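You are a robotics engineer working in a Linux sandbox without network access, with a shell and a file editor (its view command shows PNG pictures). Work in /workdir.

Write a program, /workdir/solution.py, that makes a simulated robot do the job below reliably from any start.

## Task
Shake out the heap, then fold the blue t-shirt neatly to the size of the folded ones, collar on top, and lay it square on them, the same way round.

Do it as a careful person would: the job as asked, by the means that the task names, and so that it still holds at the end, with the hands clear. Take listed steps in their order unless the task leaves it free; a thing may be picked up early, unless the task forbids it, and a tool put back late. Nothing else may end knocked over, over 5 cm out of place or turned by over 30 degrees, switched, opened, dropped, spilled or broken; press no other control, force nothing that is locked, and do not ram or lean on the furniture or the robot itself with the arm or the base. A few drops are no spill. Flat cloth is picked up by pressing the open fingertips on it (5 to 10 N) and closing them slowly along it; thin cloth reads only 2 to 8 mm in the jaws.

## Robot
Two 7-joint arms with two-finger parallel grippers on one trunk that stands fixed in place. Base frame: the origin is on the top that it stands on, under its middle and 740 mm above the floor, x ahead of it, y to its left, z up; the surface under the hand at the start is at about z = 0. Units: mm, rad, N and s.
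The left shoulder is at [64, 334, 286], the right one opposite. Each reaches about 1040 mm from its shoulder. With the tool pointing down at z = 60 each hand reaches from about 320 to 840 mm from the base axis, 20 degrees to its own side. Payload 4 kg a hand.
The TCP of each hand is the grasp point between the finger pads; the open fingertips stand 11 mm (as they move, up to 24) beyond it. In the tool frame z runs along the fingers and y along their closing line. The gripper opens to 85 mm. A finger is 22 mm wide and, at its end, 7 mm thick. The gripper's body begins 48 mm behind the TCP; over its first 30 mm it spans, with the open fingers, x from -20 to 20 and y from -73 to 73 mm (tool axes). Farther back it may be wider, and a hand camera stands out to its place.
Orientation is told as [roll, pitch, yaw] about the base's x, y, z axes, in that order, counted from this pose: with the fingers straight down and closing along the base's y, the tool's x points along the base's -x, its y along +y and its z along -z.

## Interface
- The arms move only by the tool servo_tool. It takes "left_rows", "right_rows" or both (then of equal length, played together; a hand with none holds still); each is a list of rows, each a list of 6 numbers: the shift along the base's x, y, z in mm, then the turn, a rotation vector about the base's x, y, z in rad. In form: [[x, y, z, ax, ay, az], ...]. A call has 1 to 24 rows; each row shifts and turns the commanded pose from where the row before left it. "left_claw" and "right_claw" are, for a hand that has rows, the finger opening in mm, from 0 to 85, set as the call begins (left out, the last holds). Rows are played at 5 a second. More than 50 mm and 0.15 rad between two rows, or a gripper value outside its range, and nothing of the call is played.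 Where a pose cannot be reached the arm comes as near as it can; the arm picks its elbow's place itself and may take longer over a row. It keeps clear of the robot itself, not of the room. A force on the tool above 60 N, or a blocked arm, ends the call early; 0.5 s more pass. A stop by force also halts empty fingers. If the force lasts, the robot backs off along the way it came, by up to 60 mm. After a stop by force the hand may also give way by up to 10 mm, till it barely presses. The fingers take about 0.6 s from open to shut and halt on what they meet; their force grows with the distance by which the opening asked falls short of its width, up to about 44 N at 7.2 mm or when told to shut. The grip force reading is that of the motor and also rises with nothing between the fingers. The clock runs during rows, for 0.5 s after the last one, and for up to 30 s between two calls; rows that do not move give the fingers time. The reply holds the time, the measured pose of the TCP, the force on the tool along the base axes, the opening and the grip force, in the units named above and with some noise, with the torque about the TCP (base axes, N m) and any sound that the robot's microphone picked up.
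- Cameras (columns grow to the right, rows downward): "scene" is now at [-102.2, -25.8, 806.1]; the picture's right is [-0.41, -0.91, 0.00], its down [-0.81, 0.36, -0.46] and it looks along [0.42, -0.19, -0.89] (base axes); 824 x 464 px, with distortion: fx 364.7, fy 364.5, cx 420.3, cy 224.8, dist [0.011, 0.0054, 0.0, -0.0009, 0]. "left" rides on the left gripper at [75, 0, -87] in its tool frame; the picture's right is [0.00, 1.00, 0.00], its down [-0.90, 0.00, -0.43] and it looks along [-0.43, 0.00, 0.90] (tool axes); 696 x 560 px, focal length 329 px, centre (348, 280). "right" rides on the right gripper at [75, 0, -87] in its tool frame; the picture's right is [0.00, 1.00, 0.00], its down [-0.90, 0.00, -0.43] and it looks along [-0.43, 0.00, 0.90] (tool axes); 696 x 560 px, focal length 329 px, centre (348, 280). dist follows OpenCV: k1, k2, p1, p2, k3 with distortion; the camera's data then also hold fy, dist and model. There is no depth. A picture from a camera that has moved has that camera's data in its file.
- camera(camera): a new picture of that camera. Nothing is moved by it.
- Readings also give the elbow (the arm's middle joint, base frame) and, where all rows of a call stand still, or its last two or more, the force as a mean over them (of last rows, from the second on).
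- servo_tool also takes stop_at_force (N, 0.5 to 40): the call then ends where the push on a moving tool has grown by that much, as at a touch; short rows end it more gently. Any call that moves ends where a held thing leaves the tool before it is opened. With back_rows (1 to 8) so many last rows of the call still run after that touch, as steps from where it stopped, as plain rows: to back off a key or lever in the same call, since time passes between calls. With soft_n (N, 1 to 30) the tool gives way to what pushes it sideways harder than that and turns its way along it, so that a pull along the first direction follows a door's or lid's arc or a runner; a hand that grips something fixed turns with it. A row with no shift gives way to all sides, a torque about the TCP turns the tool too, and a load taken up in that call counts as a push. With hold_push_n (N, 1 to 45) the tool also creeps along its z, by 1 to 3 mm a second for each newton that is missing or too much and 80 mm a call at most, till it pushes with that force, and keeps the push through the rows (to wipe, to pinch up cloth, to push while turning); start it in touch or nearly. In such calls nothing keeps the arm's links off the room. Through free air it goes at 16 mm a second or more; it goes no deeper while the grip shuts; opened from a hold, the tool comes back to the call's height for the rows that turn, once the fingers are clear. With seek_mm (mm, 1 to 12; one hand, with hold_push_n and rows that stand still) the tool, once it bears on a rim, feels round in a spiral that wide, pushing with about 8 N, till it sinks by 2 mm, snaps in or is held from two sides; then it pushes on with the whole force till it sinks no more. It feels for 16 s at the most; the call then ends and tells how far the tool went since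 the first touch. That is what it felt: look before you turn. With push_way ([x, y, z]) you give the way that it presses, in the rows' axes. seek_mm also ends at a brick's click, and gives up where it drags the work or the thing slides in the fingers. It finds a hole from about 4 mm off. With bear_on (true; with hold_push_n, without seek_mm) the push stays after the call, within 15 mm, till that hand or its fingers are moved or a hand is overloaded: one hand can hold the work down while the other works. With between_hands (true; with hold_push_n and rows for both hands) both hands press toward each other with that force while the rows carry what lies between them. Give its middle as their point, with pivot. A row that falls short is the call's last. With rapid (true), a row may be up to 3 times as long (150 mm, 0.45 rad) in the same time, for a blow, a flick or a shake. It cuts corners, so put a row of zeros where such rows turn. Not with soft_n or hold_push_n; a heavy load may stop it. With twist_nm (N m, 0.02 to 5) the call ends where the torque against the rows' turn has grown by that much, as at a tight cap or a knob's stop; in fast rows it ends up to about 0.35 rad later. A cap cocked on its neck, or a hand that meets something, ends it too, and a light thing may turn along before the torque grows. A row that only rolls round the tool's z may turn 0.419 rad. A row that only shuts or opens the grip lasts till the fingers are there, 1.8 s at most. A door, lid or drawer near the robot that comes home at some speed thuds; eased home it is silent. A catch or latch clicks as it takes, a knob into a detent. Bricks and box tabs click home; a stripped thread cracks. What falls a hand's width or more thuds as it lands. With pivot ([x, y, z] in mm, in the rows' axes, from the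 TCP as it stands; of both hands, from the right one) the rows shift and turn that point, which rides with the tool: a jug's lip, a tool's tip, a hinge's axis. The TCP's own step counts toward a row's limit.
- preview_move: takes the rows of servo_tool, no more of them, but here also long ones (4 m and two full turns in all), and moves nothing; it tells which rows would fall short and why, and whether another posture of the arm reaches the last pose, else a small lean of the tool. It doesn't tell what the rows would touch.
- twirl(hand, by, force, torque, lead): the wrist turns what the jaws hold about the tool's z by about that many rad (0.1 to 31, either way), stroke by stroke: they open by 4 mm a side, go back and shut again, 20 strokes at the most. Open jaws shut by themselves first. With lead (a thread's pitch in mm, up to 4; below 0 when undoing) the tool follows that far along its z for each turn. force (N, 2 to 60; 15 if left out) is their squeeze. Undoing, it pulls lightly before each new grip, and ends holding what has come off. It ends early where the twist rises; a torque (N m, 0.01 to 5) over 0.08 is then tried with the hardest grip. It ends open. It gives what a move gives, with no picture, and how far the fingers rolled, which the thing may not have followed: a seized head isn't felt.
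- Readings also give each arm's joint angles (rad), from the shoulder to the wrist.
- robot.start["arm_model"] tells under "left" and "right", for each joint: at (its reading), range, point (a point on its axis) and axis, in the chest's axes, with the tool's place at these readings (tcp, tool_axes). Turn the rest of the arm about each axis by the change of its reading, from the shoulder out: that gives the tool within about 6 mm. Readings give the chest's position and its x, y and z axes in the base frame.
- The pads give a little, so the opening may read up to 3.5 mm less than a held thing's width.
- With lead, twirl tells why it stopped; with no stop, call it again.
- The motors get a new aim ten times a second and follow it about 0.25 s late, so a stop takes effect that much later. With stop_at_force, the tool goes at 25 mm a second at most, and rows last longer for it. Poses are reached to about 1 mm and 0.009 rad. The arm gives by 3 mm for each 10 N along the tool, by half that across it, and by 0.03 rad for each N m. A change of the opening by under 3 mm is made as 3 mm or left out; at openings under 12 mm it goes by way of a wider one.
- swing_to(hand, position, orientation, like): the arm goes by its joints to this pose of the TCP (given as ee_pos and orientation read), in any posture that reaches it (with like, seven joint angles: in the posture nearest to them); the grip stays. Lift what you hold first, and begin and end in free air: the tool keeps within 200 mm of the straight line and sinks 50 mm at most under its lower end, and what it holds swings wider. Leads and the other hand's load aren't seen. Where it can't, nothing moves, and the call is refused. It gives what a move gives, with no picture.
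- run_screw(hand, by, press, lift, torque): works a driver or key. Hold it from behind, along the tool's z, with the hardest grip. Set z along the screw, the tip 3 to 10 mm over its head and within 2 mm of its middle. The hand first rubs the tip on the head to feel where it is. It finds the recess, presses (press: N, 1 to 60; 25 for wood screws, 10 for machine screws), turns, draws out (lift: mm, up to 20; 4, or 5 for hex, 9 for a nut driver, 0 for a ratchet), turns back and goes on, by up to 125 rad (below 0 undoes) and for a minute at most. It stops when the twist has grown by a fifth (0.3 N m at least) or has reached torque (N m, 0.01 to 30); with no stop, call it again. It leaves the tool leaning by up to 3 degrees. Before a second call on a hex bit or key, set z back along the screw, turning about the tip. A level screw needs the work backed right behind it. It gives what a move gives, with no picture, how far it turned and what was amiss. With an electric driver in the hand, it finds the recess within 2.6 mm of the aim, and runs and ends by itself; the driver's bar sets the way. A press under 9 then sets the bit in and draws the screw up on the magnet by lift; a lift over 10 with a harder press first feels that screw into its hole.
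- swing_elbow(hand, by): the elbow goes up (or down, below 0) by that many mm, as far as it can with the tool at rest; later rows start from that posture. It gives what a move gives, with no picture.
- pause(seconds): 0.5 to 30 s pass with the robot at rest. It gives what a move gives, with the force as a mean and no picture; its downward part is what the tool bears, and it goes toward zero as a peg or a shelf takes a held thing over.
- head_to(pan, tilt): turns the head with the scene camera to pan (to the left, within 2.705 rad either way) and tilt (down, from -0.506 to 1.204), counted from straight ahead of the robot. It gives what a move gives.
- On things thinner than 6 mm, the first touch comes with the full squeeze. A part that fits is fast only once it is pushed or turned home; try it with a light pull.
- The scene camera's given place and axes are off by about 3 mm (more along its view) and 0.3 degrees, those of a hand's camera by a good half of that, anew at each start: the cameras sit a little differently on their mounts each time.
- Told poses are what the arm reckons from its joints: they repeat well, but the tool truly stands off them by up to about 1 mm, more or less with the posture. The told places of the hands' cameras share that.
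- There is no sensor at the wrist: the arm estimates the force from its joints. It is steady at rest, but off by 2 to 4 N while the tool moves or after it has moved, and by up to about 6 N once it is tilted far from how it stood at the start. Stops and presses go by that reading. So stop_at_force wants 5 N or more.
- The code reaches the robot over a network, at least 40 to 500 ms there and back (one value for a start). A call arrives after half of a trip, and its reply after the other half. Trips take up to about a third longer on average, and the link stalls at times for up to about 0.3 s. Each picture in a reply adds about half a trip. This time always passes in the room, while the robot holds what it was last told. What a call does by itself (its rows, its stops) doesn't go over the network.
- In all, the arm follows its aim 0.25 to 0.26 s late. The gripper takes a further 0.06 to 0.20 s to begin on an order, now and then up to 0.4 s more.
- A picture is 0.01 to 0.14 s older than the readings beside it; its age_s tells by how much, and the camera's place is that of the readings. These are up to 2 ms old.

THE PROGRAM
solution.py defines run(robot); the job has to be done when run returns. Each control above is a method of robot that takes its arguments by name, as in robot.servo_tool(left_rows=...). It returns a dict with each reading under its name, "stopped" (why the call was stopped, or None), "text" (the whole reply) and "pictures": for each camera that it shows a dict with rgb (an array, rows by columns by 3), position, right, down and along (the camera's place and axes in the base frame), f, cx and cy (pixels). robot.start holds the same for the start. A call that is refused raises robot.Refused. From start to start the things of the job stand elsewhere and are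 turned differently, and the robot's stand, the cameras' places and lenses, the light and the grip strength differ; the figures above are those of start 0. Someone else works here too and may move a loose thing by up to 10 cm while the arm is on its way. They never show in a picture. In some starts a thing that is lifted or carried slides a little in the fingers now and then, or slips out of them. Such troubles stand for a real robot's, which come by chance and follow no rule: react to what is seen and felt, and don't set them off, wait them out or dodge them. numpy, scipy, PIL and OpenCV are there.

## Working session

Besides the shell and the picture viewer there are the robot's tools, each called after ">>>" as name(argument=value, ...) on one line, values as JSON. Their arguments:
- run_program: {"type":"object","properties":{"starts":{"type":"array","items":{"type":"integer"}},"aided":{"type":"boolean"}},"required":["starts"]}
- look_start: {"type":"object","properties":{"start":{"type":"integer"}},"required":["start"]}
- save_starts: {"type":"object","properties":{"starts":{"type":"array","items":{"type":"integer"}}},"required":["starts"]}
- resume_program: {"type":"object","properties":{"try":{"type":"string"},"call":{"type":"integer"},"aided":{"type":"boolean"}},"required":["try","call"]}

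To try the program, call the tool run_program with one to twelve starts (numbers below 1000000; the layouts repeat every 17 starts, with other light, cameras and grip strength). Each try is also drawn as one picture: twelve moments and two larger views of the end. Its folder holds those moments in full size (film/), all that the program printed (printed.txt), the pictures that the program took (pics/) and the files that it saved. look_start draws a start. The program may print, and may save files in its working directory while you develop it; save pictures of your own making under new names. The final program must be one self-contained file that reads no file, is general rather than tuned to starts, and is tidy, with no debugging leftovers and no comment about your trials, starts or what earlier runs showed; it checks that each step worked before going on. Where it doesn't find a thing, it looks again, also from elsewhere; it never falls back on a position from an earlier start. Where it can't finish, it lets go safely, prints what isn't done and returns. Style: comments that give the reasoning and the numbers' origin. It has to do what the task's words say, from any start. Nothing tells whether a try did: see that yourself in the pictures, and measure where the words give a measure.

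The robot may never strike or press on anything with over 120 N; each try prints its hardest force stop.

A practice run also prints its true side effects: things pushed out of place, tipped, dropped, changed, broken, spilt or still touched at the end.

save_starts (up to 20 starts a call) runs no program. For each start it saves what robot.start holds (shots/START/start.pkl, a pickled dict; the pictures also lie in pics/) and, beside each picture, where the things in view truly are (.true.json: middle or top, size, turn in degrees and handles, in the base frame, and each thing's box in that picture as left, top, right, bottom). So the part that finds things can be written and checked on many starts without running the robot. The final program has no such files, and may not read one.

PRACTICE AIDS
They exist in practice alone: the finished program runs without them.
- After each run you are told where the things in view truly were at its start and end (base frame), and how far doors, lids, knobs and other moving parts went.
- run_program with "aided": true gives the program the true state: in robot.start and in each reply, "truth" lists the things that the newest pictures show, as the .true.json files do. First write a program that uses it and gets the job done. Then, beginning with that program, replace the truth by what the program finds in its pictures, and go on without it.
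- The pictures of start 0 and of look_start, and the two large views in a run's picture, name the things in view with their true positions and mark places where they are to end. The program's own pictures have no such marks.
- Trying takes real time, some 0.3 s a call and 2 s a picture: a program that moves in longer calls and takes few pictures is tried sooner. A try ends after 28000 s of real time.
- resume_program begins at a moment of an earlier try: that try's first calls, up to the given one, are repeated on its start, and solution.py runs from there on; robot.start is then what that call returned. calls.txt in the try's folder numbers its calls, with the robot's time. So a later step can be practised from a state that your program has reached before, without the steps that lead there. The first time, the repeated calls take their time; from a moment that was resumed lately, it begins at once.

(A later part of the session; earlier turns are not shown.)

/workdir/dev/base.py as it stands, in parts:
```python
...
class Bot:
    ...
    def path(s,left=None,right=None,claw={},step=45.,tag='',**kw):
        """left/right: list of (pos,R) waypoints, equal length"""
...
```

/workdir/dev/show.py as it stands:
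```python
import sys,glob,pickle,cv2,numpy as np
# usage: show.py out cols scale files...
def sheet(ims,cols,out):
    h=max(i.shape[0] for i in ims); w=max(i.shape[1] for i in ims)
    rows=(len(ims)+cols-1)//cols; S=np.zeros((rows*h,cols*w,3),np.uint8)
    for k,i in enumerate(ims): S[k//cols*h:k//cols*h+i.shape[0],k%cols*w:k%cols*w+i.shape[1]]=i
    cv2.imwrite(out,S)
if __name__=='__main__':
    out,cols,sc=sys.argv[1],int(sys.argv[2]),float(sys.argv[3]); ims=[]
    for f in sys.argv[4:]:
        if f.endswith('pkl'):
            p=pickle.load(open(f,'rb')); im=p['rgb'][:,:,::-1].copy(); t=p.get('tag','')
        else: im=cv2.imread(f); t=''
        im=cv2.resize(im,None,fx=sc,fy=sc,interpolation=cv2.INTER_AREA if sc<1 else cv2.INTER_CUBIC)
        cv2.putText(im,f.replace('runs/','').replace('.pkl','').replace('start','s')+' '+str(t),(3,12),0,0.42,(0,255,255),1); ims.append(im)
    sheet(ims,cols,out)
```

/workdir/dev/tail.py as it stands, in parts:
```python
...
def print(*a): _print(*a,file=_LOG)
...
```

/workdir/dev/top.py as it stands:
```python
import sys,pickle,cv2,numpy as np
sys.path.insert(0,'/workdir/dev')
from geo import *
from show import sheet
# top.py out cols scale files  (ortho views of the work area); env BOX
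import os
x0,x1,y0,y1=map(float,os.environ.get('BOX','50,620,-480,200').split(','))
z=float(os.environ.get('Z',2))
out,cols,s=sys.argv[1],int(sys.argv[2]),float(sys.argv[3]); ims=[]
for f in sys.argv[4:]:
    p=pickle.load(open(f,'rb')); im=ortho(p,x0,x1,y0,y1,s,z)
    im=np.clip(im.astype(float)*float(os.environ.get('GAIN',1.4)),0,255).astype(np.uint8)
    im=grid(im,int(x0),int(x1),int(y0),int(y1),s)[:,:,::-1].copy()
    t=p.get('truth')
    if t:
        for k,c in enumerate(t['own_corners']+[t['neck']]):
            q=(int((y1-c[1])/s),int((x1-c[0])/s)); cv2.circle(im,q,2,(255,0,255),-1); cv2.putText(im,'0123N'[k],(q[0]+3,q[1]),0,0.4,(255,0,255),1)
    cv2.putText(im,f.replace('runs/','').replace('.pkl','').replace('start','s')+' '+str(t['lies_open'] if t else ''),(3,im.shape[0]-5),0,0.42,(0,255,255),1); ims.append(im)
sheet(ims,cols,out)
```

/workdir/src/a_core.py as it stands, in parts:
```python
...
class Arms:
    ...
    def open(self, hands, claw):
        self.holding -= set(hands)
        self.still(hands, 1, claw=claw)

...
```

View /tmp/a.png

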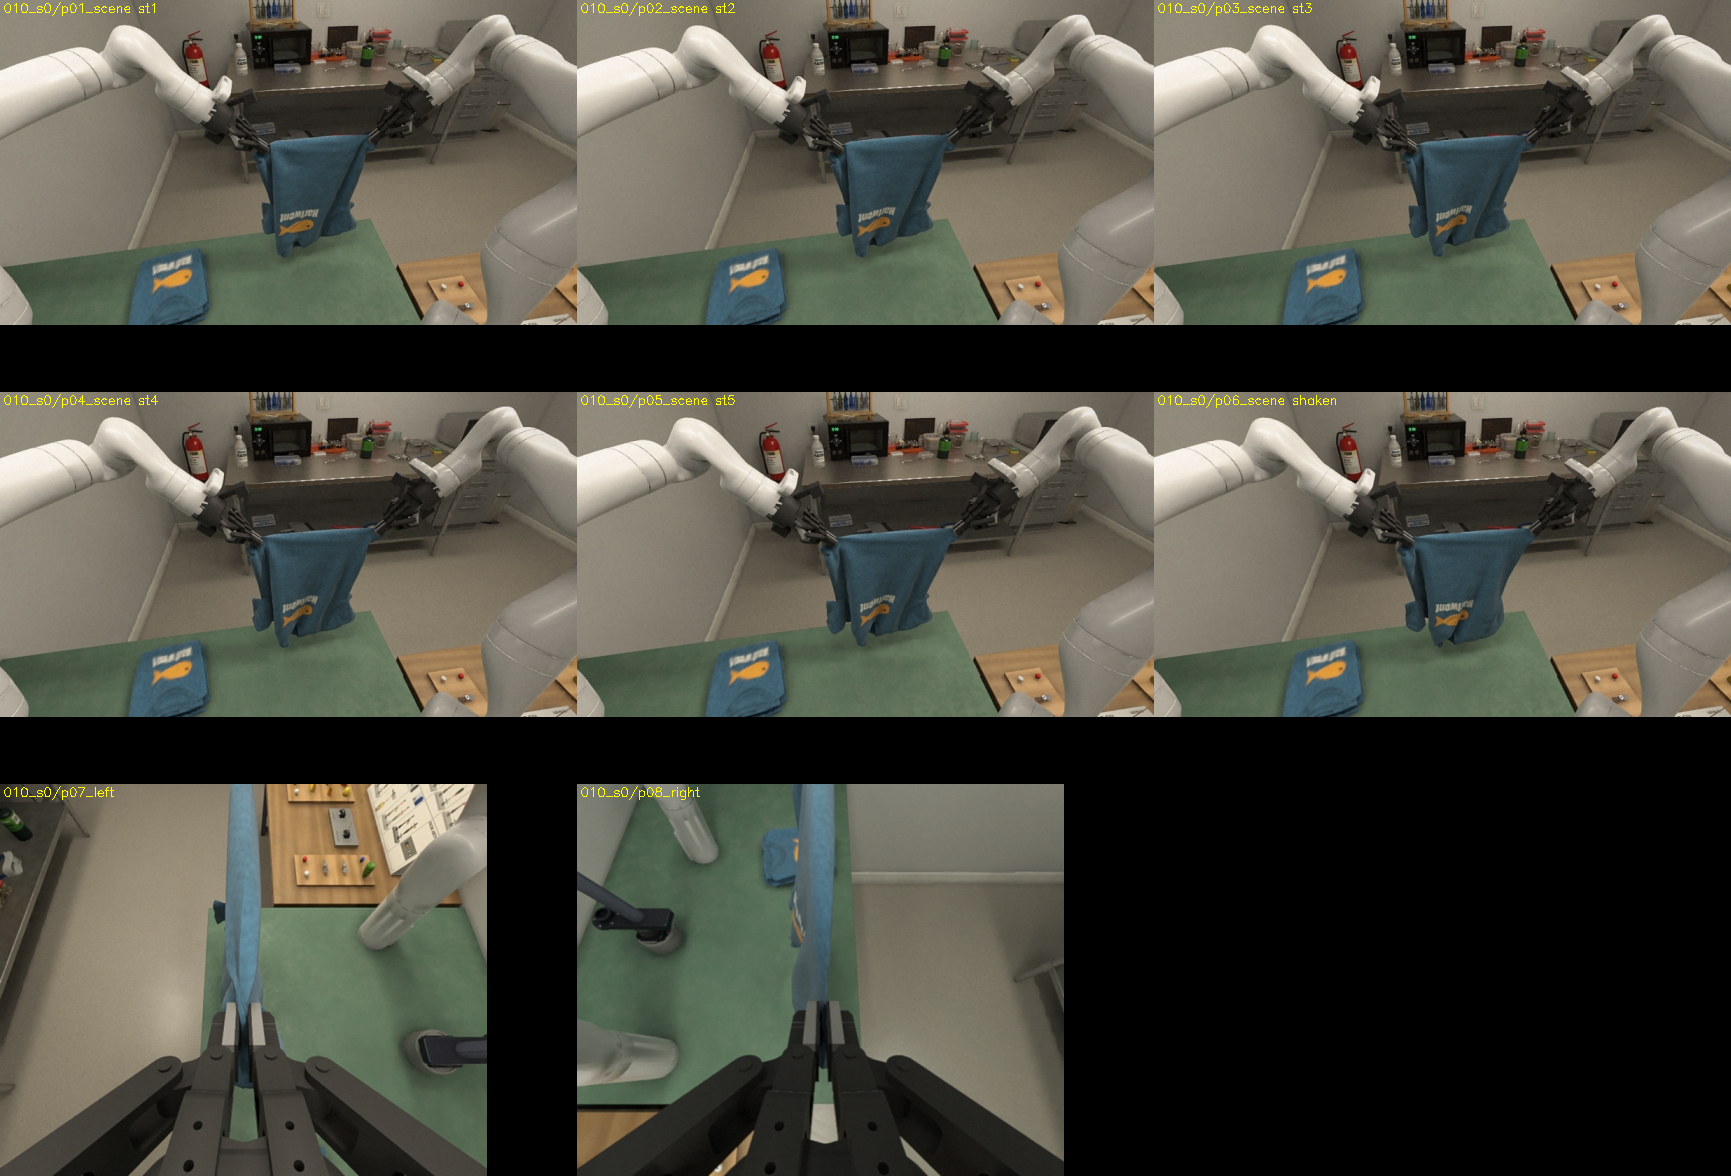

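View /tmp/b.png

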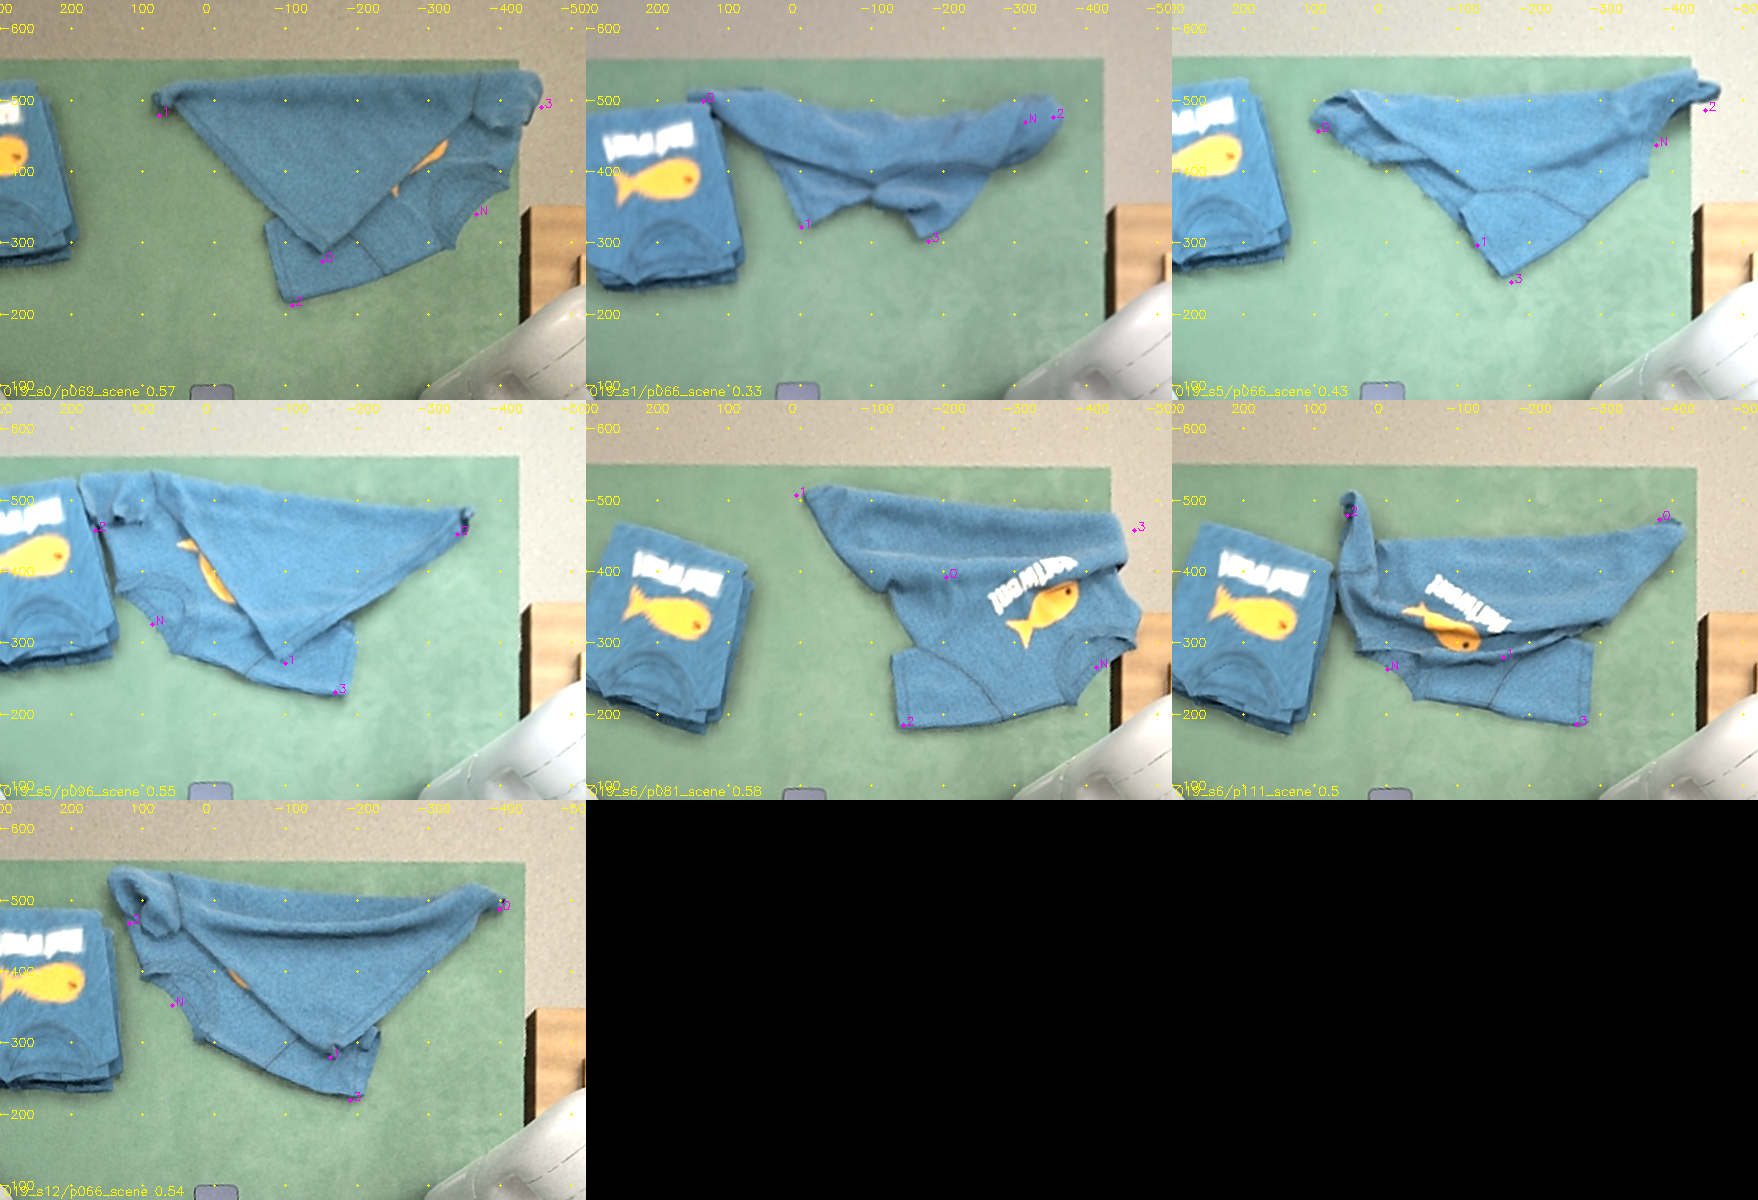

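```bash
cd /workdir && R=runs/019_start; ls ${R}3/*.pkl | head -20 | tr '\n' ' '; python3 dev/show.py /tmp/a.png 3 0.75 ${R}0/p080_right.pkl ${R}0/p082_right.pkl ${R}0/p085_right.pkl ${R}0/p083_scene.pkl ${R}3/p047_right.pkl ${R}3/p049_right.pkl ${R}3/p052_right.pkl ${R}3/p050_scene.pkl ${R}1/p094_right.pkl; sed -n '/== take_lowest @44/,/== take_lowest @57/p' runs/019_start3/log.txt | cut -c1-220
```

```text
runs/019_start3/p004_scene.pkl runs/019_start3/p005_left.pkl runs/019_start3/p006_right.pkl runs/019_start3/p007_scene.pkl runs/019_start3/p015_scene.pkl runs/019_start3/p017_right.pkl runs/019_start3/p019_right.pkl runs/019_start3/p020_scene.pkl runs/019_start3/p022_right.pkl runs/019_start3/p030_scene.pkl runs/019_start3/p032_left.pkl runs/019_start3/p034_left.pkl runs/019_start3/p035_scene.pkl runs/019_start3/p037_left.pkl runs/019_start3/p045_scene.pkl runs/019_start3/p047_right.pkl runs/019_start3/p049_right.pkl runs/019_start3/p050_scene.pkl runs/019_start3/p052_right.pkl runs/019_start3/p058_scene.pkl == take_lowest @44 ['left']
#45 camera t None real 516 {'camera': 'scene'} 0 
      truth [[432.0, -18.0, 509.0], [383.0, -47.0, 793.0], [327.0, -117.0, 470.0], [431.0, -119.0, 276.0]] [414.0, -12.0, 347.0] 0.12 819.0
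#46 servo_tool t 91.8 real 523 {'right_claw': 85} 3 
      r [510.0, -279.7, 299.3] F [0.7, -0.3, 3.5] op 85.3 0.0 [-1.0, 1.0, -0.8, 1.6, -0.7, 1.4, 2.2]
#47 camera t None real 525 {'camera': 'right'} 0 
      truth [[432.0, -16.0, 509.0], [383.0, -47.0, 793.0], [329.0, -116.0, 470.0], [430.0, -116.0, 275.0]] [413.0, -9.0, 347.0] 0.12 819.0
#48 servo_tool t 93.9 real 535 {'right_claw': 85} 4 
      r [350.3, -280.8, 299.2] F [-0.4, 0.4, 1.2] op 85.3 0.0 [-1.3, 0.9, -0.8, 2.0, -0.6, 1.3, 2.4]
#49 camera t None real 537 {'camera': 'right'} 0 
      truth [[431.0, -16.0, 509.0], [383.0, -47.0, 793.0], [329.0, -117.0, 470.0], [431.0, -115.0, 275.0]] [412.0, -9.0, 347.0] 0.12 819.0
#50 camera t None real 540 {'camera': 'scene'} 0 
      truth [[431.0, -16.0, 509.0], [383.0, -47.0, 793.0], [329.0, -117.0, 470.0], [431.0, -115.0, 275.0]] [412.0, -8.0, 347.0] 0.12 819.0
tip [440. -42. 247.] 239.60000000000002 spread [52. 40. 16.] 197
#51 servo_tool t 96.5 real 551 {} 4 
      r [440.1, -171.3, 233.2] F [1.0, 1.5, 2.6] op 85.3 0.0 [-0.9, 1.1, -0.9, 2.0, -0.8, 1.0, 2.5]
#52 camera t None real 554 {'camera': 'right'} 0 
      truth [[432.0, -16.0, 509.0], [383.0, -47.0, 793.0], [329.0, -116.0, 469.0], [431.0, -116.0, 275.0]] [413.0, -9.0, 347.0] 0.12 819.0
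tip [410. -57. 264.] 255.60000000000002 spread [56. 64. 16.] 404
#53 servo_tool t 99.9 real 571 {} 7 
      r [410.5, -53.5, 273.0] F [0.3, 1.0, 2.5] op 85.3 0.0 [-0.8, 1.1, -1.1, 2.2, -1.1, 0.7, 2.6]
#54 servo_tool t 102.9 real 591 {'right_claw': 0} 1 
      r [410.6, -53.6, 272.7] F [0.32, 1.07, 2.68] op 0.0 22.7 [-0.8, 1.1, -1.1, 2.2, -1.1, 0.7, 2.6]
#55 servo_tool t 104.4 real 599 {'right_claw': 85} 1 
      r [410.6, -53.6, 272.6] F [0.34, 1.05, 2.67] op 85.3 0.1 [-0.8, 1.1, -1.1, 2.2, -1.1, 0.7, 2.6]
#56 servo_tool t 106.7 real 610 {} 4 
      r [410.1, -202.3, 287.1] F [0.6, 1.7, 3.7] op 85.3 0.0 [-1.1, 1.0, -0.9, 2.0, -0.8, 1.1, 2.4]
length None
#57 servo_tool t 109.7 real 625 {'rapid': True} 8 
      l [380.5, -40.5, 799.9] F [-0.2, -3.2, -1.6] op 2.4 28.0 [1.0, -0.2, 0.4, 1.2, -0.5, 0.9, 0.5]
== take_lowest @57 ['left']
```

View /tmp/a.png

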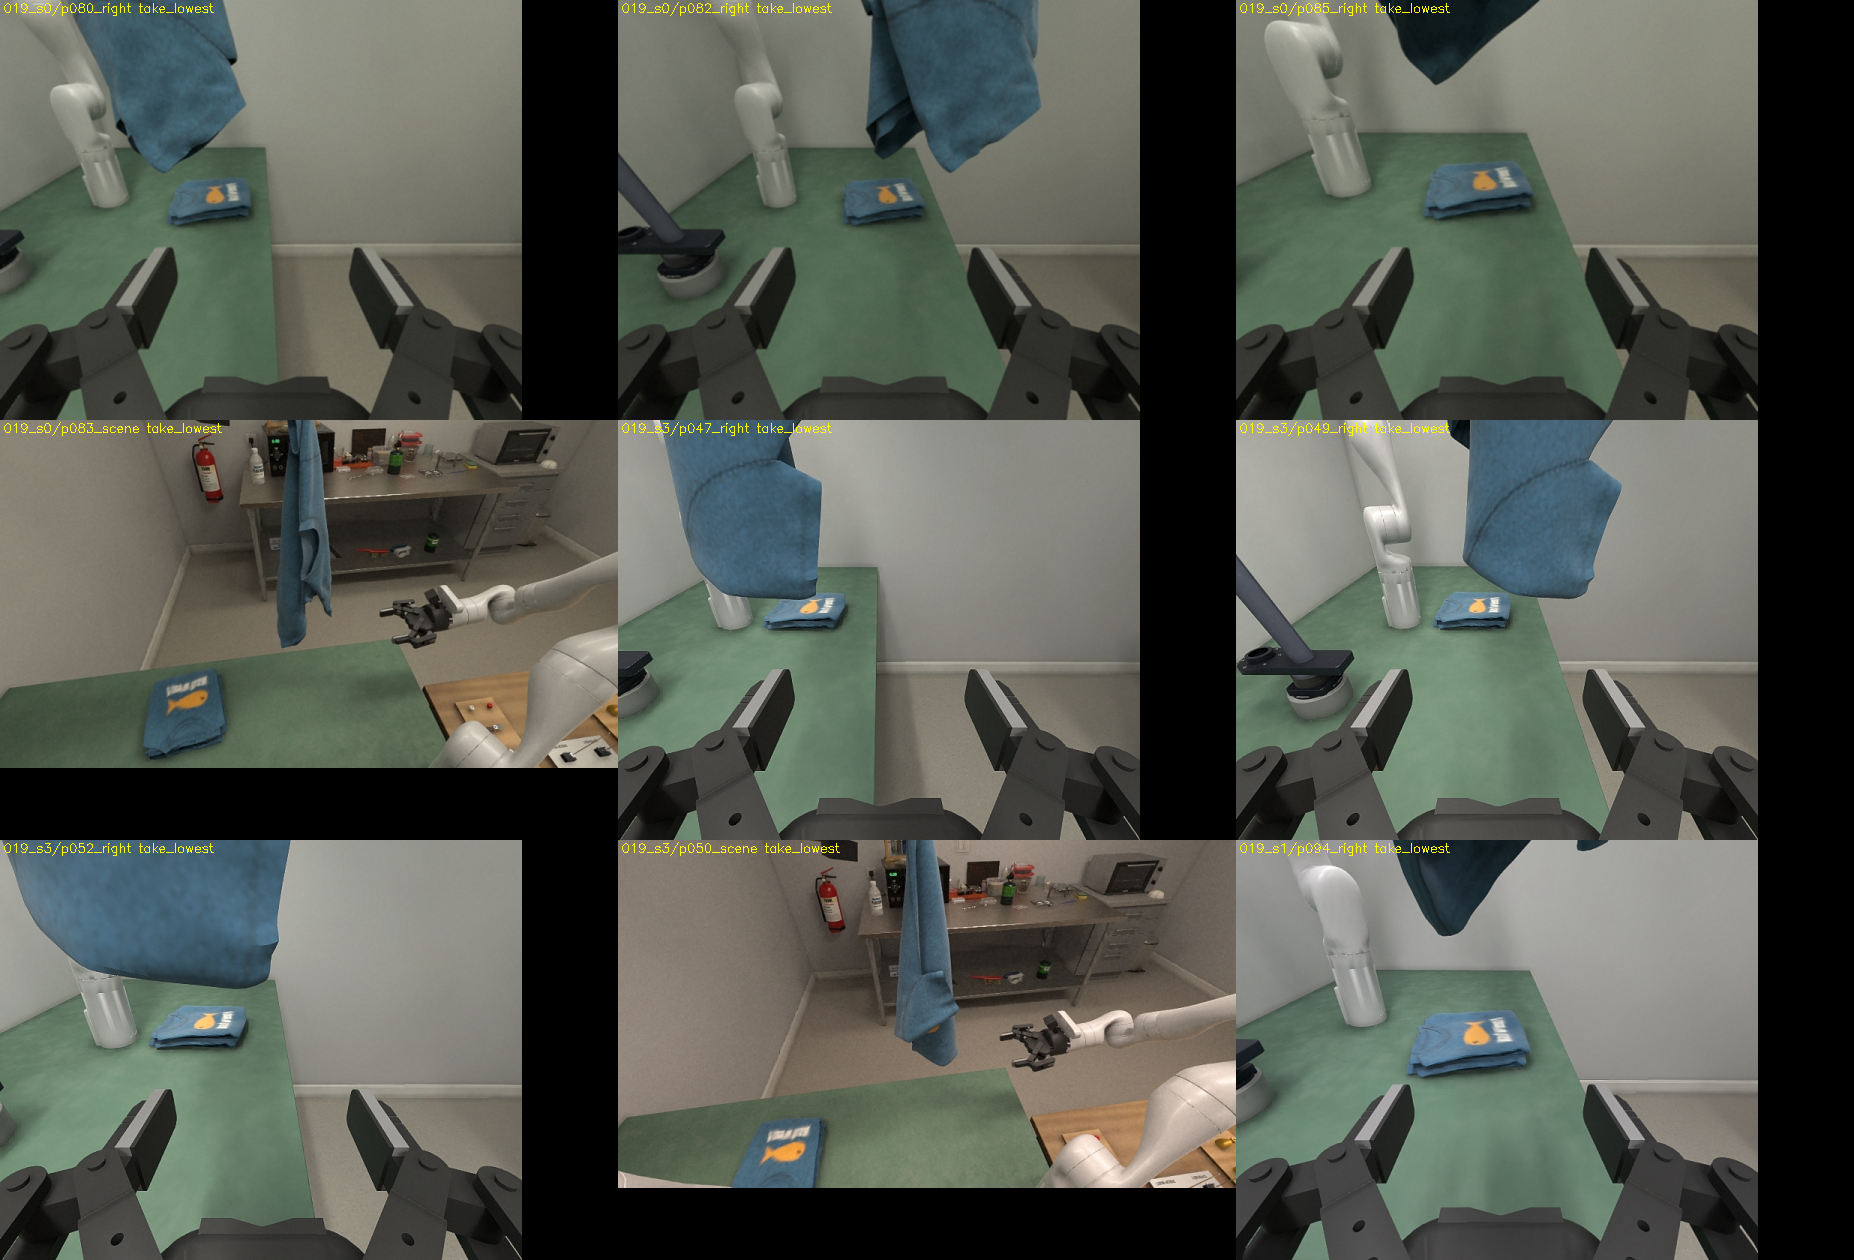

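```bash
cd /workdir && R=runs/019_start; ls ${R}1/p0[78]*scene*; python3 - <<'E'
import pickle,cv2,glob,numpy as np,sys
sys.path.insert(0,'dev')
from show import sheet
R='runs/019_start'
fs=[R+'0/p060_scene.pkl',R+'1/p057_scene.pkl',R+'5/p057_scene.pkl',R+'5/p087_scene.pkl',R+'6/p072_scene.pkl',R+'6/p102_scene.pkl',R+'12/p057_scene.pkl',R+'1/p080_scene.pkl',R+'5/p110_scene.pkl',R+'6/p129_scene.pkl',R+'12/p084_scene.pkl']
ims=[]
for f in fs:
    im=pickle.load(open(f,'rb'))['rgb'][40:420,220:640,::-1].copy()
    im=np.clip(im*1.3,0,255).astype(np.uint8); cv2.putText(im,f[9:-10],(3,12),0,0.45,(0,255,255),1); ims.append(im)
sheet(ims,4,'/tmp/a.png')
E
```

```text
runs/019_start1/p080_scene.pkl
runs/019_start1/p087_scene.pkl
```

View /tmp/a.png

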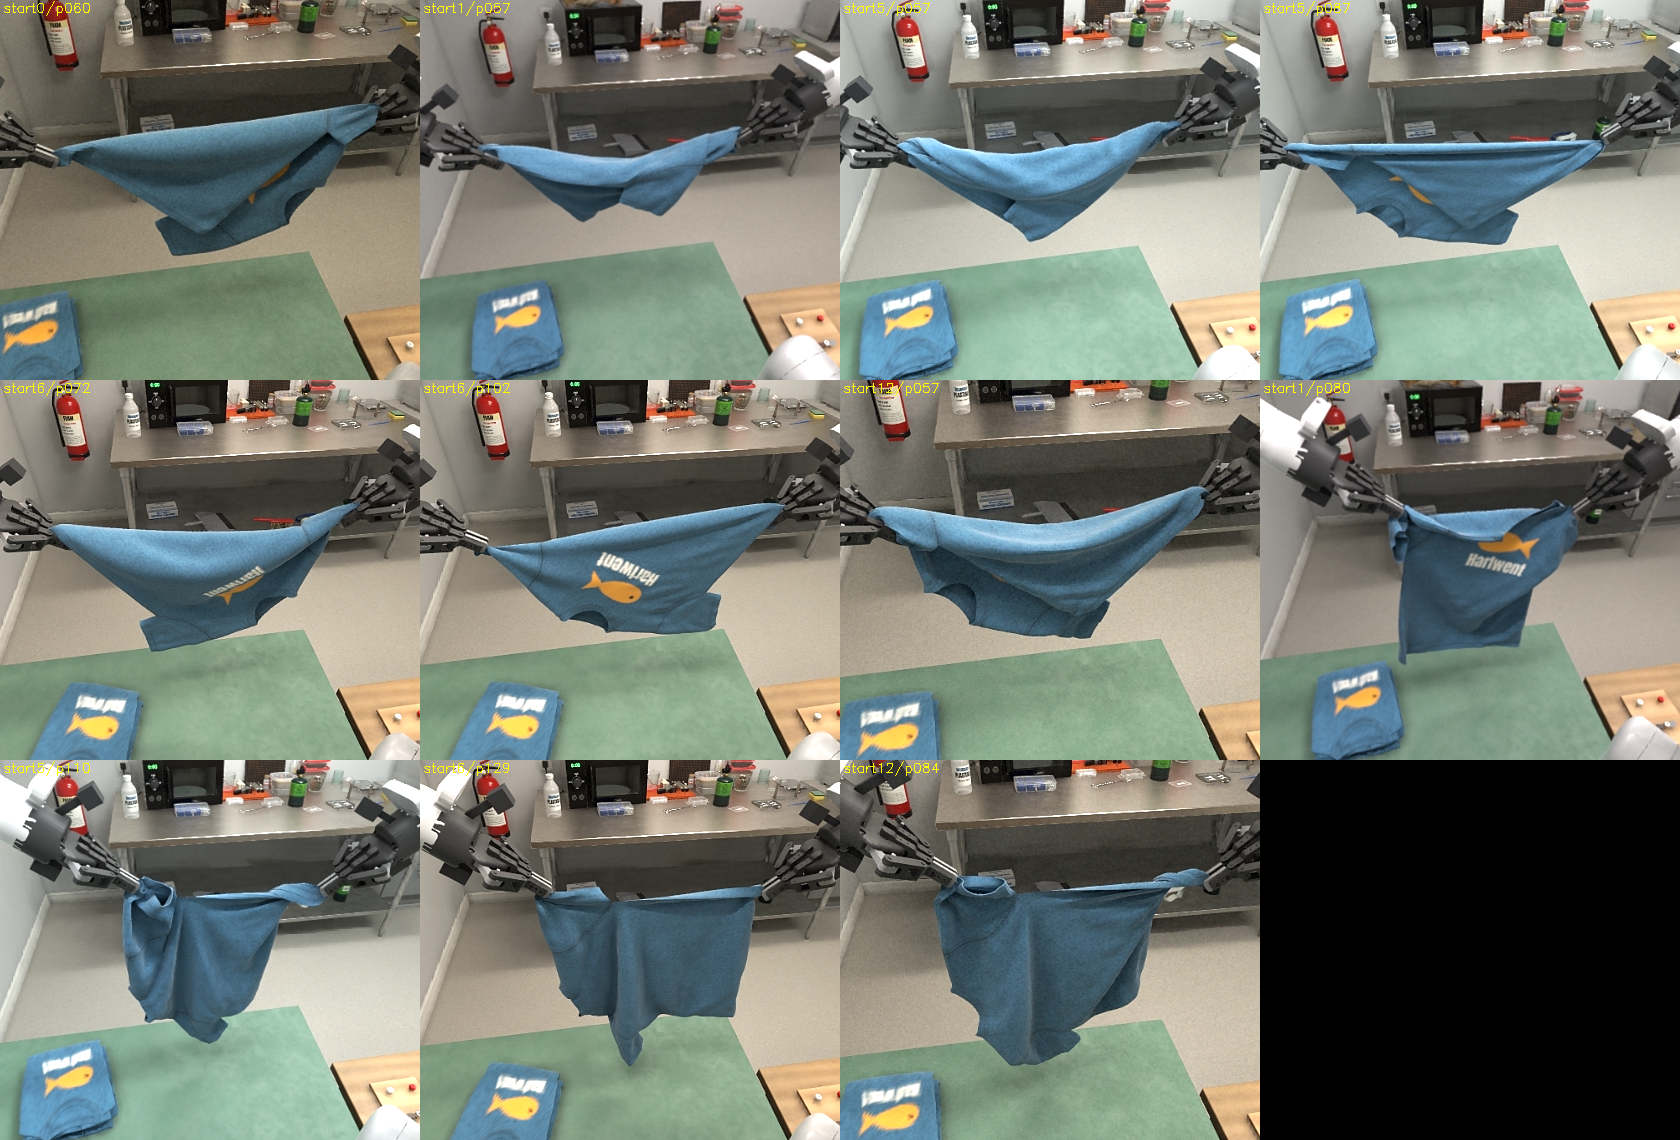

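```bash
cd /workdir && for r in 013 014 015 016 017 018; do ls runs/${r}_start0/*.pkl | xargs -n1 basename | tr '\n' ' '; echo; done; tail -n 40 dev/x3.py dev/x4.py dev/x5.py
```

```text
p062_scene.pkl p067_scene.pkl p071_scene.pkl 
p063_scene.pkl p065_scene.pkl p067_scene.pkl p070_scene.pkl 

p076_left.pkl p077_right.pkl p085_left.pkl p086_right.pkl p088_scene.pkl 
p059_scene.pkl p068_scene.pkl 
p070_scene.pkl p071_left.pkl p072_right.pkl p077_scene.pkl 
==> dev/x3.py <==
def experiment(job):
    a,e=job.arms,job.eyes
    job.far=558.; job.right=-428.
    a.swing('right',PARK['right'],inward('right',20)); a.swing('left',PARK['left'],inward('left',20))
    a.move({'right':[([260,-330,200],downward(0,-20))],'left':[([260,-20,200],downward(0,0))]},slack=100)
    e.look('left'); e.look('right')
    pinch(job,{'left':([250,-32],downward(0,0))},op=25,push=2.5,z0=30,check=False)
    a.holding=set()
    pinch(job,{'right':([260,-320],downward(0,-20))},op=25,push=6,z0=24,check=False)
    a.holding=set()
    a.move({h:[(a.place(h)+[0,0,90],None)] for h in HANDS},slack=50)
    e.look('left'); e.look('right'); e.scene(*AT_TABLE)

==> dev/x4.py <==
def lean(lx,ly,cam): return frame([-lx,-ly,-1],cam)
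def experiment(job):
    a,e=job.arms,job.eyes
    job.far=558.; job.right=-428.; a.holding=set(HANDS)
    a.open(['right'],60)
    a.move({'right':[([543,-440,130],None),([330,-100,200],downward(30,15))]})
    pinch(job,{'right':([306,17],downward(20,10))},op=34)
    a.move({'left':[([560,130,150],downward(-120,30)),([480,130,350],inward('left',40)),([420,50,520],inward('left',50))],
            'right':[([306,0,130],None),([340,-150,380],inward('right',40)),([420,-280,560],inward('right',50))]})
    e.scene(*AT_HANGING)
    print('span',job.stretch(390))
    job.shake([0,0,60]); a.wait(1)
    e.scene(*AT_HANGING)

==> dev/x5.py <==
def lean(lx,ly,cam): return frame([-lx,-ly,-1],cam)
def experiment(job):
    a,e=job.arms,job.eyes
    job.far=558.; job.right=-428.; a.holding=set(HANDS)
    L=lambda lx,ly: lean(lx,ly,[0,-1,0]); R=lambda lx,ly: lean(lx,ly,[0,1,0])
    a.move({'left':[([230,60,470],L(0.2,0.9)),([250,60,330],L(0,0.7)),([585,55,35],L(-0.3,0.4))],
            'right':[([190,-305,530],R(0.5,-0.9)),([300,-305,390],R(0.3,-0.8)),([685,-300,35],R(-0.3,-0.4))]},slack=40)
    e.scene(*AT_TABLE); e.look('left'); e.look('right')
    a.move({'left':[([565,55,70],L(-0.2,0.4)),([525,55,70],L(0,0.4)),([495,55,38],L(0,0.4))],
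            'right':[([620,-300,130],R(-0.2,-0.4)),([500,-300,140],R(0,-0.4)),([395,-300,40],R(0,-0.4))]},slack=40)
    a.open(HANDS,30)
    a.move({h:[(a.place(h)+[0,30*SIDE[h],100],None)] for h in HANDS})
    job.park()
    e.scene(*AT_TABLE)ls: cannot access 'runs/015_start0/*.pkl': No such file or directory
basename: missing operand
Try 'basename --help' for more information.
```

```bash
cd /workdir && BOX=80,700,-520,300 python3 dev/top.py /tmp/b.png 3 1.5 runs/013_start0/p071_scene.pkl runs/014_start0/p070_scene.pkl runs/016_start0/p088_scene.pkl runs/018_start0/p070_scene.pkl runs/018_start0/p077_scene.pkl; python3 dev/show.py /tmp/a.png 3 0.7 runs/013_start0/p06*_scene.pkl runs/014_start0/p06*_scene.pkl runs/017_start0/p068_scene.pkl; python3 -c "
import cv2,numpy as np
a=cv2.imread('/tmp/a.png');b=cv2.imread('/tmp/b.png');w=max(a.shape[1],b.shape[1])
p=lambda i:np.pad(i,((0,0),(0,w-i.shape[1]),(0,0)))
cv2.imwrite('/tmp/a.png',np.vstack([p(a),p(b)]))"
```

```text
(no output)
```

View /tmp/a.png

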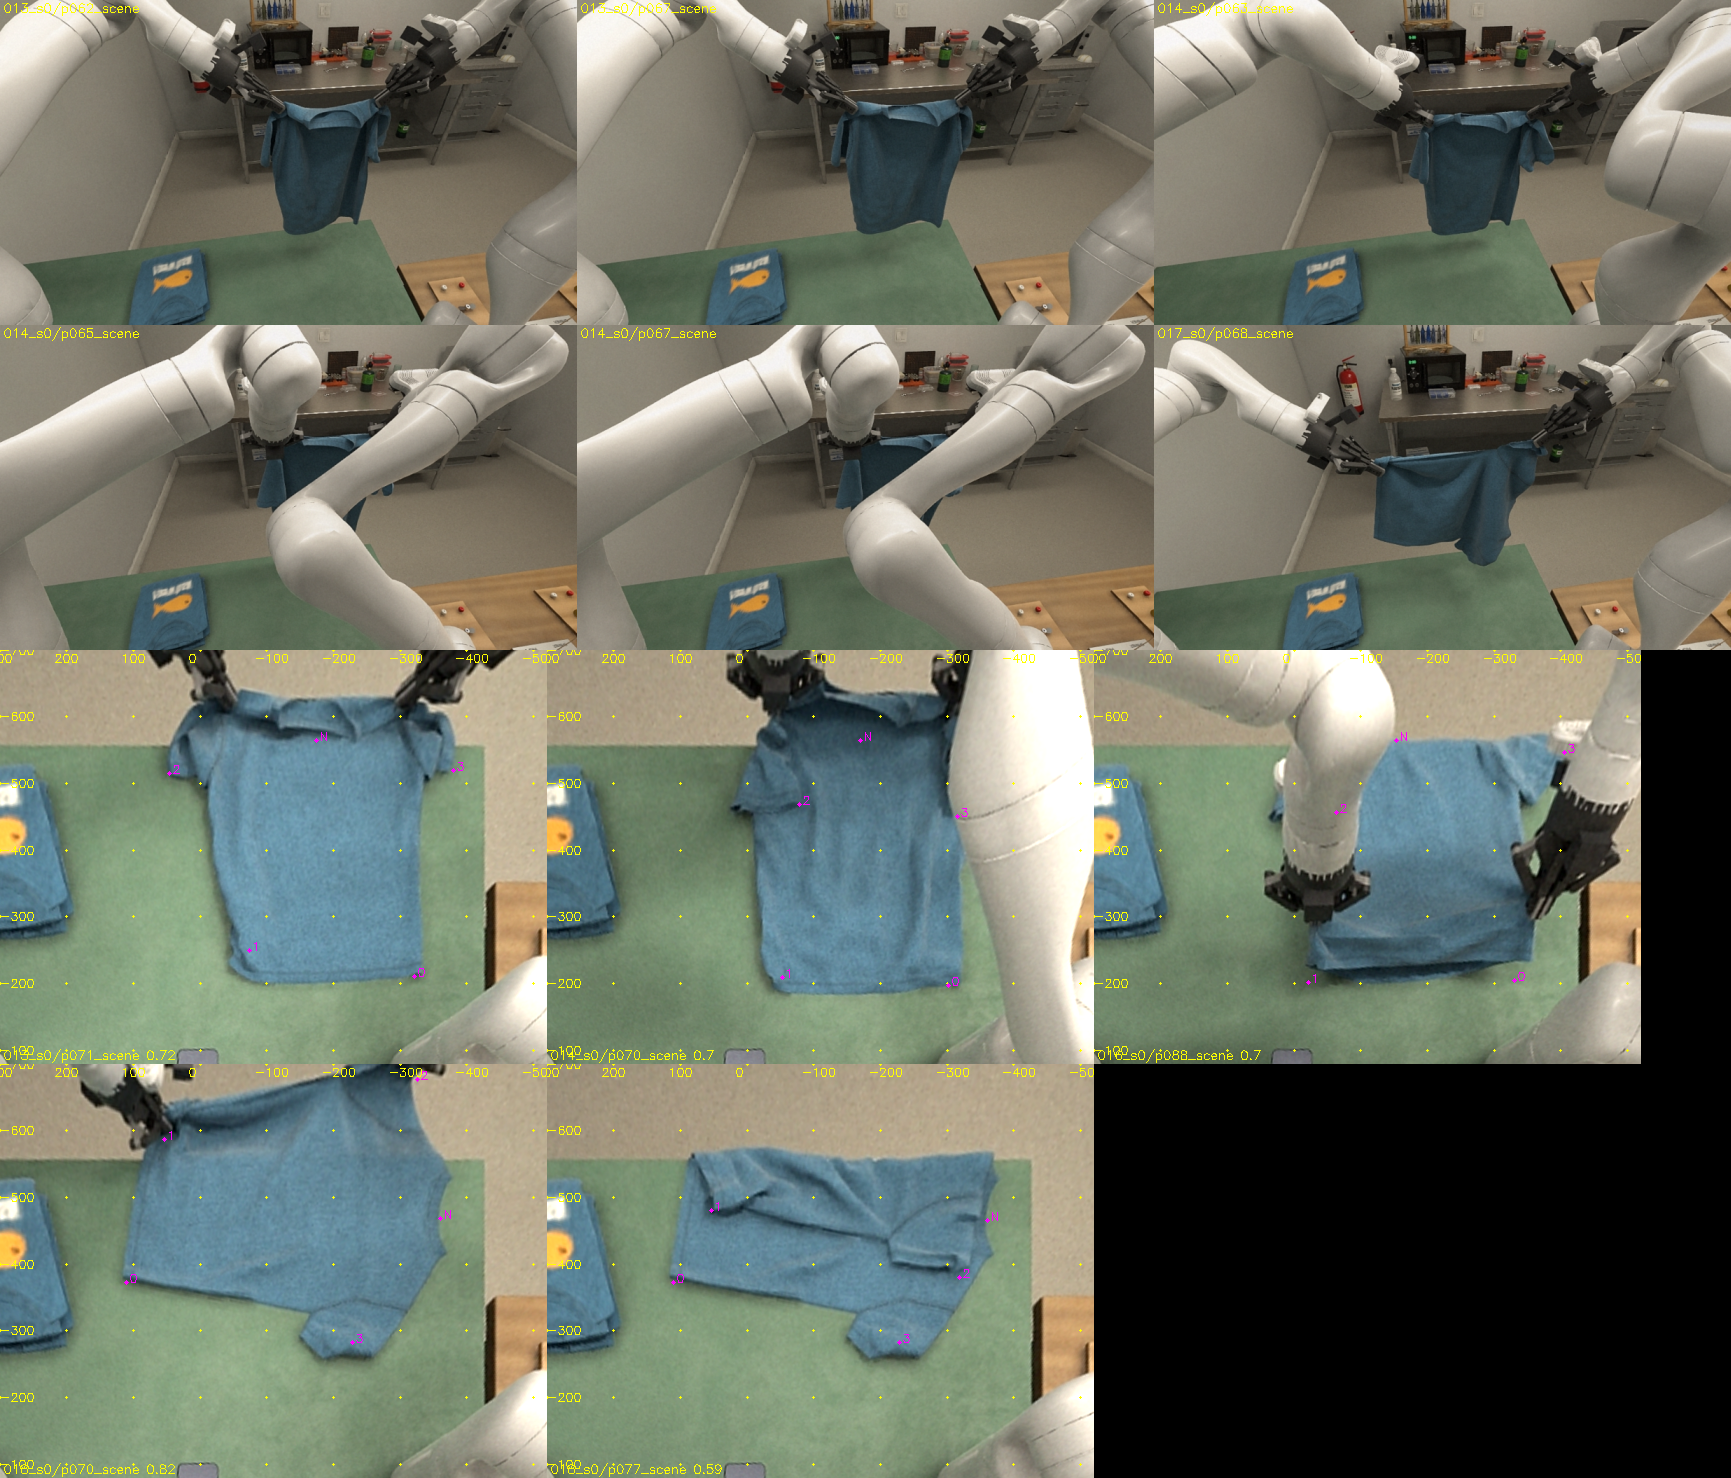

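```bash
cd /workdir && python3 - <<'E'
import json,glob
for s in range(17):
    seen={}
    for f in glob.glob(f'shots/{s}/pics/*.true.json'):
        d=json.load(open(f)); d=d if isinstance(d,list) else d.get('things',d)
        for t in d:
            if 'shirt' in t['name']: seen[(t['name'],tuple(t.get('middle',[])))]=(t.get('turn'),t.get('size'),{k:v for k,v in t.items() if 'turn' in k})
    print(s,[(k[0][:4],k[1],v[1],v[2]) for k,v in seen.items() if k[0][0]=='f'])
E
cat dev/kin.py; python3 -c "
import pickle;d=pickle.load(open('shots/0/start.pkl','rb'));print(d['arm_model']['left'])"
```

```text
0 []
1 [('fold', (), [215.0, 244.0, 21.0], {})]
2 []
3 []
4 [('fold', (), [215.0, 244.0, 21.0], {})]
5 [('fold', (), [215.0, 244.0, 21.0], {})]
6 []
7 []
8 []
9 [('fold', (), [215.0, 244.0, 21.0], {})]
10 []
11 []
12 []
13 []
14 []
15 []
16 [('fold', (), [215.0, 244.0, 21.0], {})]
import numpy as np, pickle
from scipy.spatial.transform import Rotation as Rot
R0=np.diag([-1.,1.,-1.])
def rpy(r=0,p=0,y=0): return Rot.from_euler('xyz',[r,p,y]).as_matrix()@R0
def rod(a,t):
    K=np.array([[0,-a[2],a[1]],[a[2],0,-a[0]],[-a[1],a[0],0]])
    return np.eye(3)+np.sin(t)*K+(1-np.cos(t))*K@K
class Arm:
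    def __init__(s,start,h):
        m=start['arm_model'][h]; c=np.array(start['chest position'])
        s.at=np.array(m['at']); s.rng=np.array(m['range']); s.P=np.array(m['point'])+c
        s.A=np.array(m['axis']); s.A/=np.linalg.norm(s.A,axis=1)[:,None]
        s.tcp=np.array(m['tcp'])+c; s.R=np.array(m['tool_axes']).T
    def fk(s,q):
        R=np.eye(3); t=np.zeros(3); P=[];A=[]
        for i in range(7):
            P.append(R@s.P[i]+t); A.append(R@s.A[i])
            r=rod(s.A[i],q[i]-s.at[i]); t=t+R@(s.P[i]-r@s.P[i]); R=R@r
        return R@s.tcp+t,R@s.R,np.array(P),np.array(A)
def unit(v): v=np.array(v,float); return v/np.linalg.norm(v)
def frame(z,x):
    z=unit(z); x=np.array(x,float); x=unit(x-z*(x@z)); return np.stack([x,np.cross(z,x),z],1)
def ik(a,p,R,q,it=60):
    q=np.array(q,float)
    for _ in range(it):
        t,r,P,A=a.fk(q)
        e=np.r_[(p-t)/300,Rot.from_matrix(R@r.T).as_rotvec()]
        if np.linalg.norm(e)<1e-4: break
        J=np.vstack([np.cross(A,t-P).T/300,A.T])
        d=J.T@np.linalg.solve(J@J.T+1e-3*np.eye(6),e)
        d*=min(1,0.3/np.abs(d).max())
        q=np.clip(q+d,a.rng[:,0],a.rng[:,1])
    return q,np.linalg.norm(e)
def sols(a,p,R,n=60,seed=0):
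    rg=np.random.default_rng(seed); out=[]
    for _ in range(n):
        q,e=ik(a,np.array(p,float),R,rg.uniform(a.rng[:,0],a.rng[:,1])*0.8)
        if e<1e-3: out.append((q,a.fk(q)[2][3]))
    return out
{'at': [0.82345, 0.60668, 0.14015, 0.81472, -0.08081, 1.72404, 2.42147], 'range': [[-3.05433, 3.05433], [-2.19911, 2.19911], [-3.05433, 3.05433], [0.03491, 2.53073], [-3.05433, 3.05433], [-2.04204, 2.04204], [-3.05433, 3.05433]], 'point': [[60.0, 330.0, -128.3], [63.9, 333.7, 0.0], [150.2, 250.0, 172.9], [227.6, 157.2, 345.2], [378.2, 16.5, 376.6], [456.8, -52.7, 392.8], [456.7, -52.9, 225.3]], 'axis': [[0.0, 0.0, -1.0], [0.7334, 0.6797, 0.0], [0.3875, -0.4182, 0.8216], [0.6483, 0.7572, 0.0796], [0.7427, -0.6519, 0.1529], [0.6597, 0.7515, -0.0002], [0.0, -0.0003, -1.0]], 'slides': [False, False, False, False, False, False, False], 'tcp': [456.7, -52.9, 83.3], 'tool_axes': [[-1.0, 0.0003, 0.0], [0.0003, 1.0, -0.0003], [0.0, -0.0003, -1.0]]}
```

```bash
cd /workdir && python3 - <<'E'
import json,glob
for s in range(17):
    seen=set()
    for f in glob.glob(f'shots/{s}/pics/*.true.json'):
        d=json.load(open(f)); d=d if isinstance(d,list) else d.get('things',d)
        for t in d:
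            if 'folded' in t['name']: seen.add(str({k:v for k,v in t.items() if k not in('name','box','size')}))
    print(s,seen)
E
python3 dev/show.py /tmp/a.png 5 0.45 $(for s in $(seq 0 16); do echo shots/$s/pics/000_scene.png; done)
```

```text
0 set()
1 {"{'centre': [337.0, 181.0, 10.0], 'yaw': 97.0, 'tilt': 0, 'foot_top_z': [-2.0, 22.0]}", "{'centre': [348.0, 193.0, 31.0], 'yaw': 99.0, 'tilt': 0, 'foot_top_z': [21.0, 41.0]}"}
2 set()
3 set()
4 {"{'centre': [329.0, 254.0, 31.0], 'yaw': 85.0, 'tilt': 0, 'foot_top_z': [21.0, 41.0]}"}
5 {"{'centre': [376.0, 249.0, 31.0], 'yaw': 101.0, 'tilt': 0, 'foot_top_z': [21.0, 41.0]}", "{'centre': [365.0, 237.0, 10.0], 'yaw': 99.0, 'tilt': 0, 'foot_top_z': [-2.0, 22.0]}"}
6 set()
7 set()
8 set()
9 {"{'centre': [332.0, 232.0, 31.0], 'yaw': 83.0, 'tilt': 0, 'foot_top_z': [21.0, 41.0]}", "{'centre': [322.0, 235.0, 10.0], 'yaw': 80.0, 'tilt': 0, 'foot_top_z': [-2.0, 22.0]}"}
10 set()
11 set()
12 set()
13 set()
14 set()
15 set()
16 {"{'centre': [319.0, 208.0, 10.0], 'yaw': 79.0, 'tilt': 0, 'foot_top_z': [-2.0, 22.0]}", "{'centre': [329.0, 203.0, 31.0], 'yaw': 81.0, 'tilt': 0, 'foot_top_z': [21.0, 41.0]}"}
```

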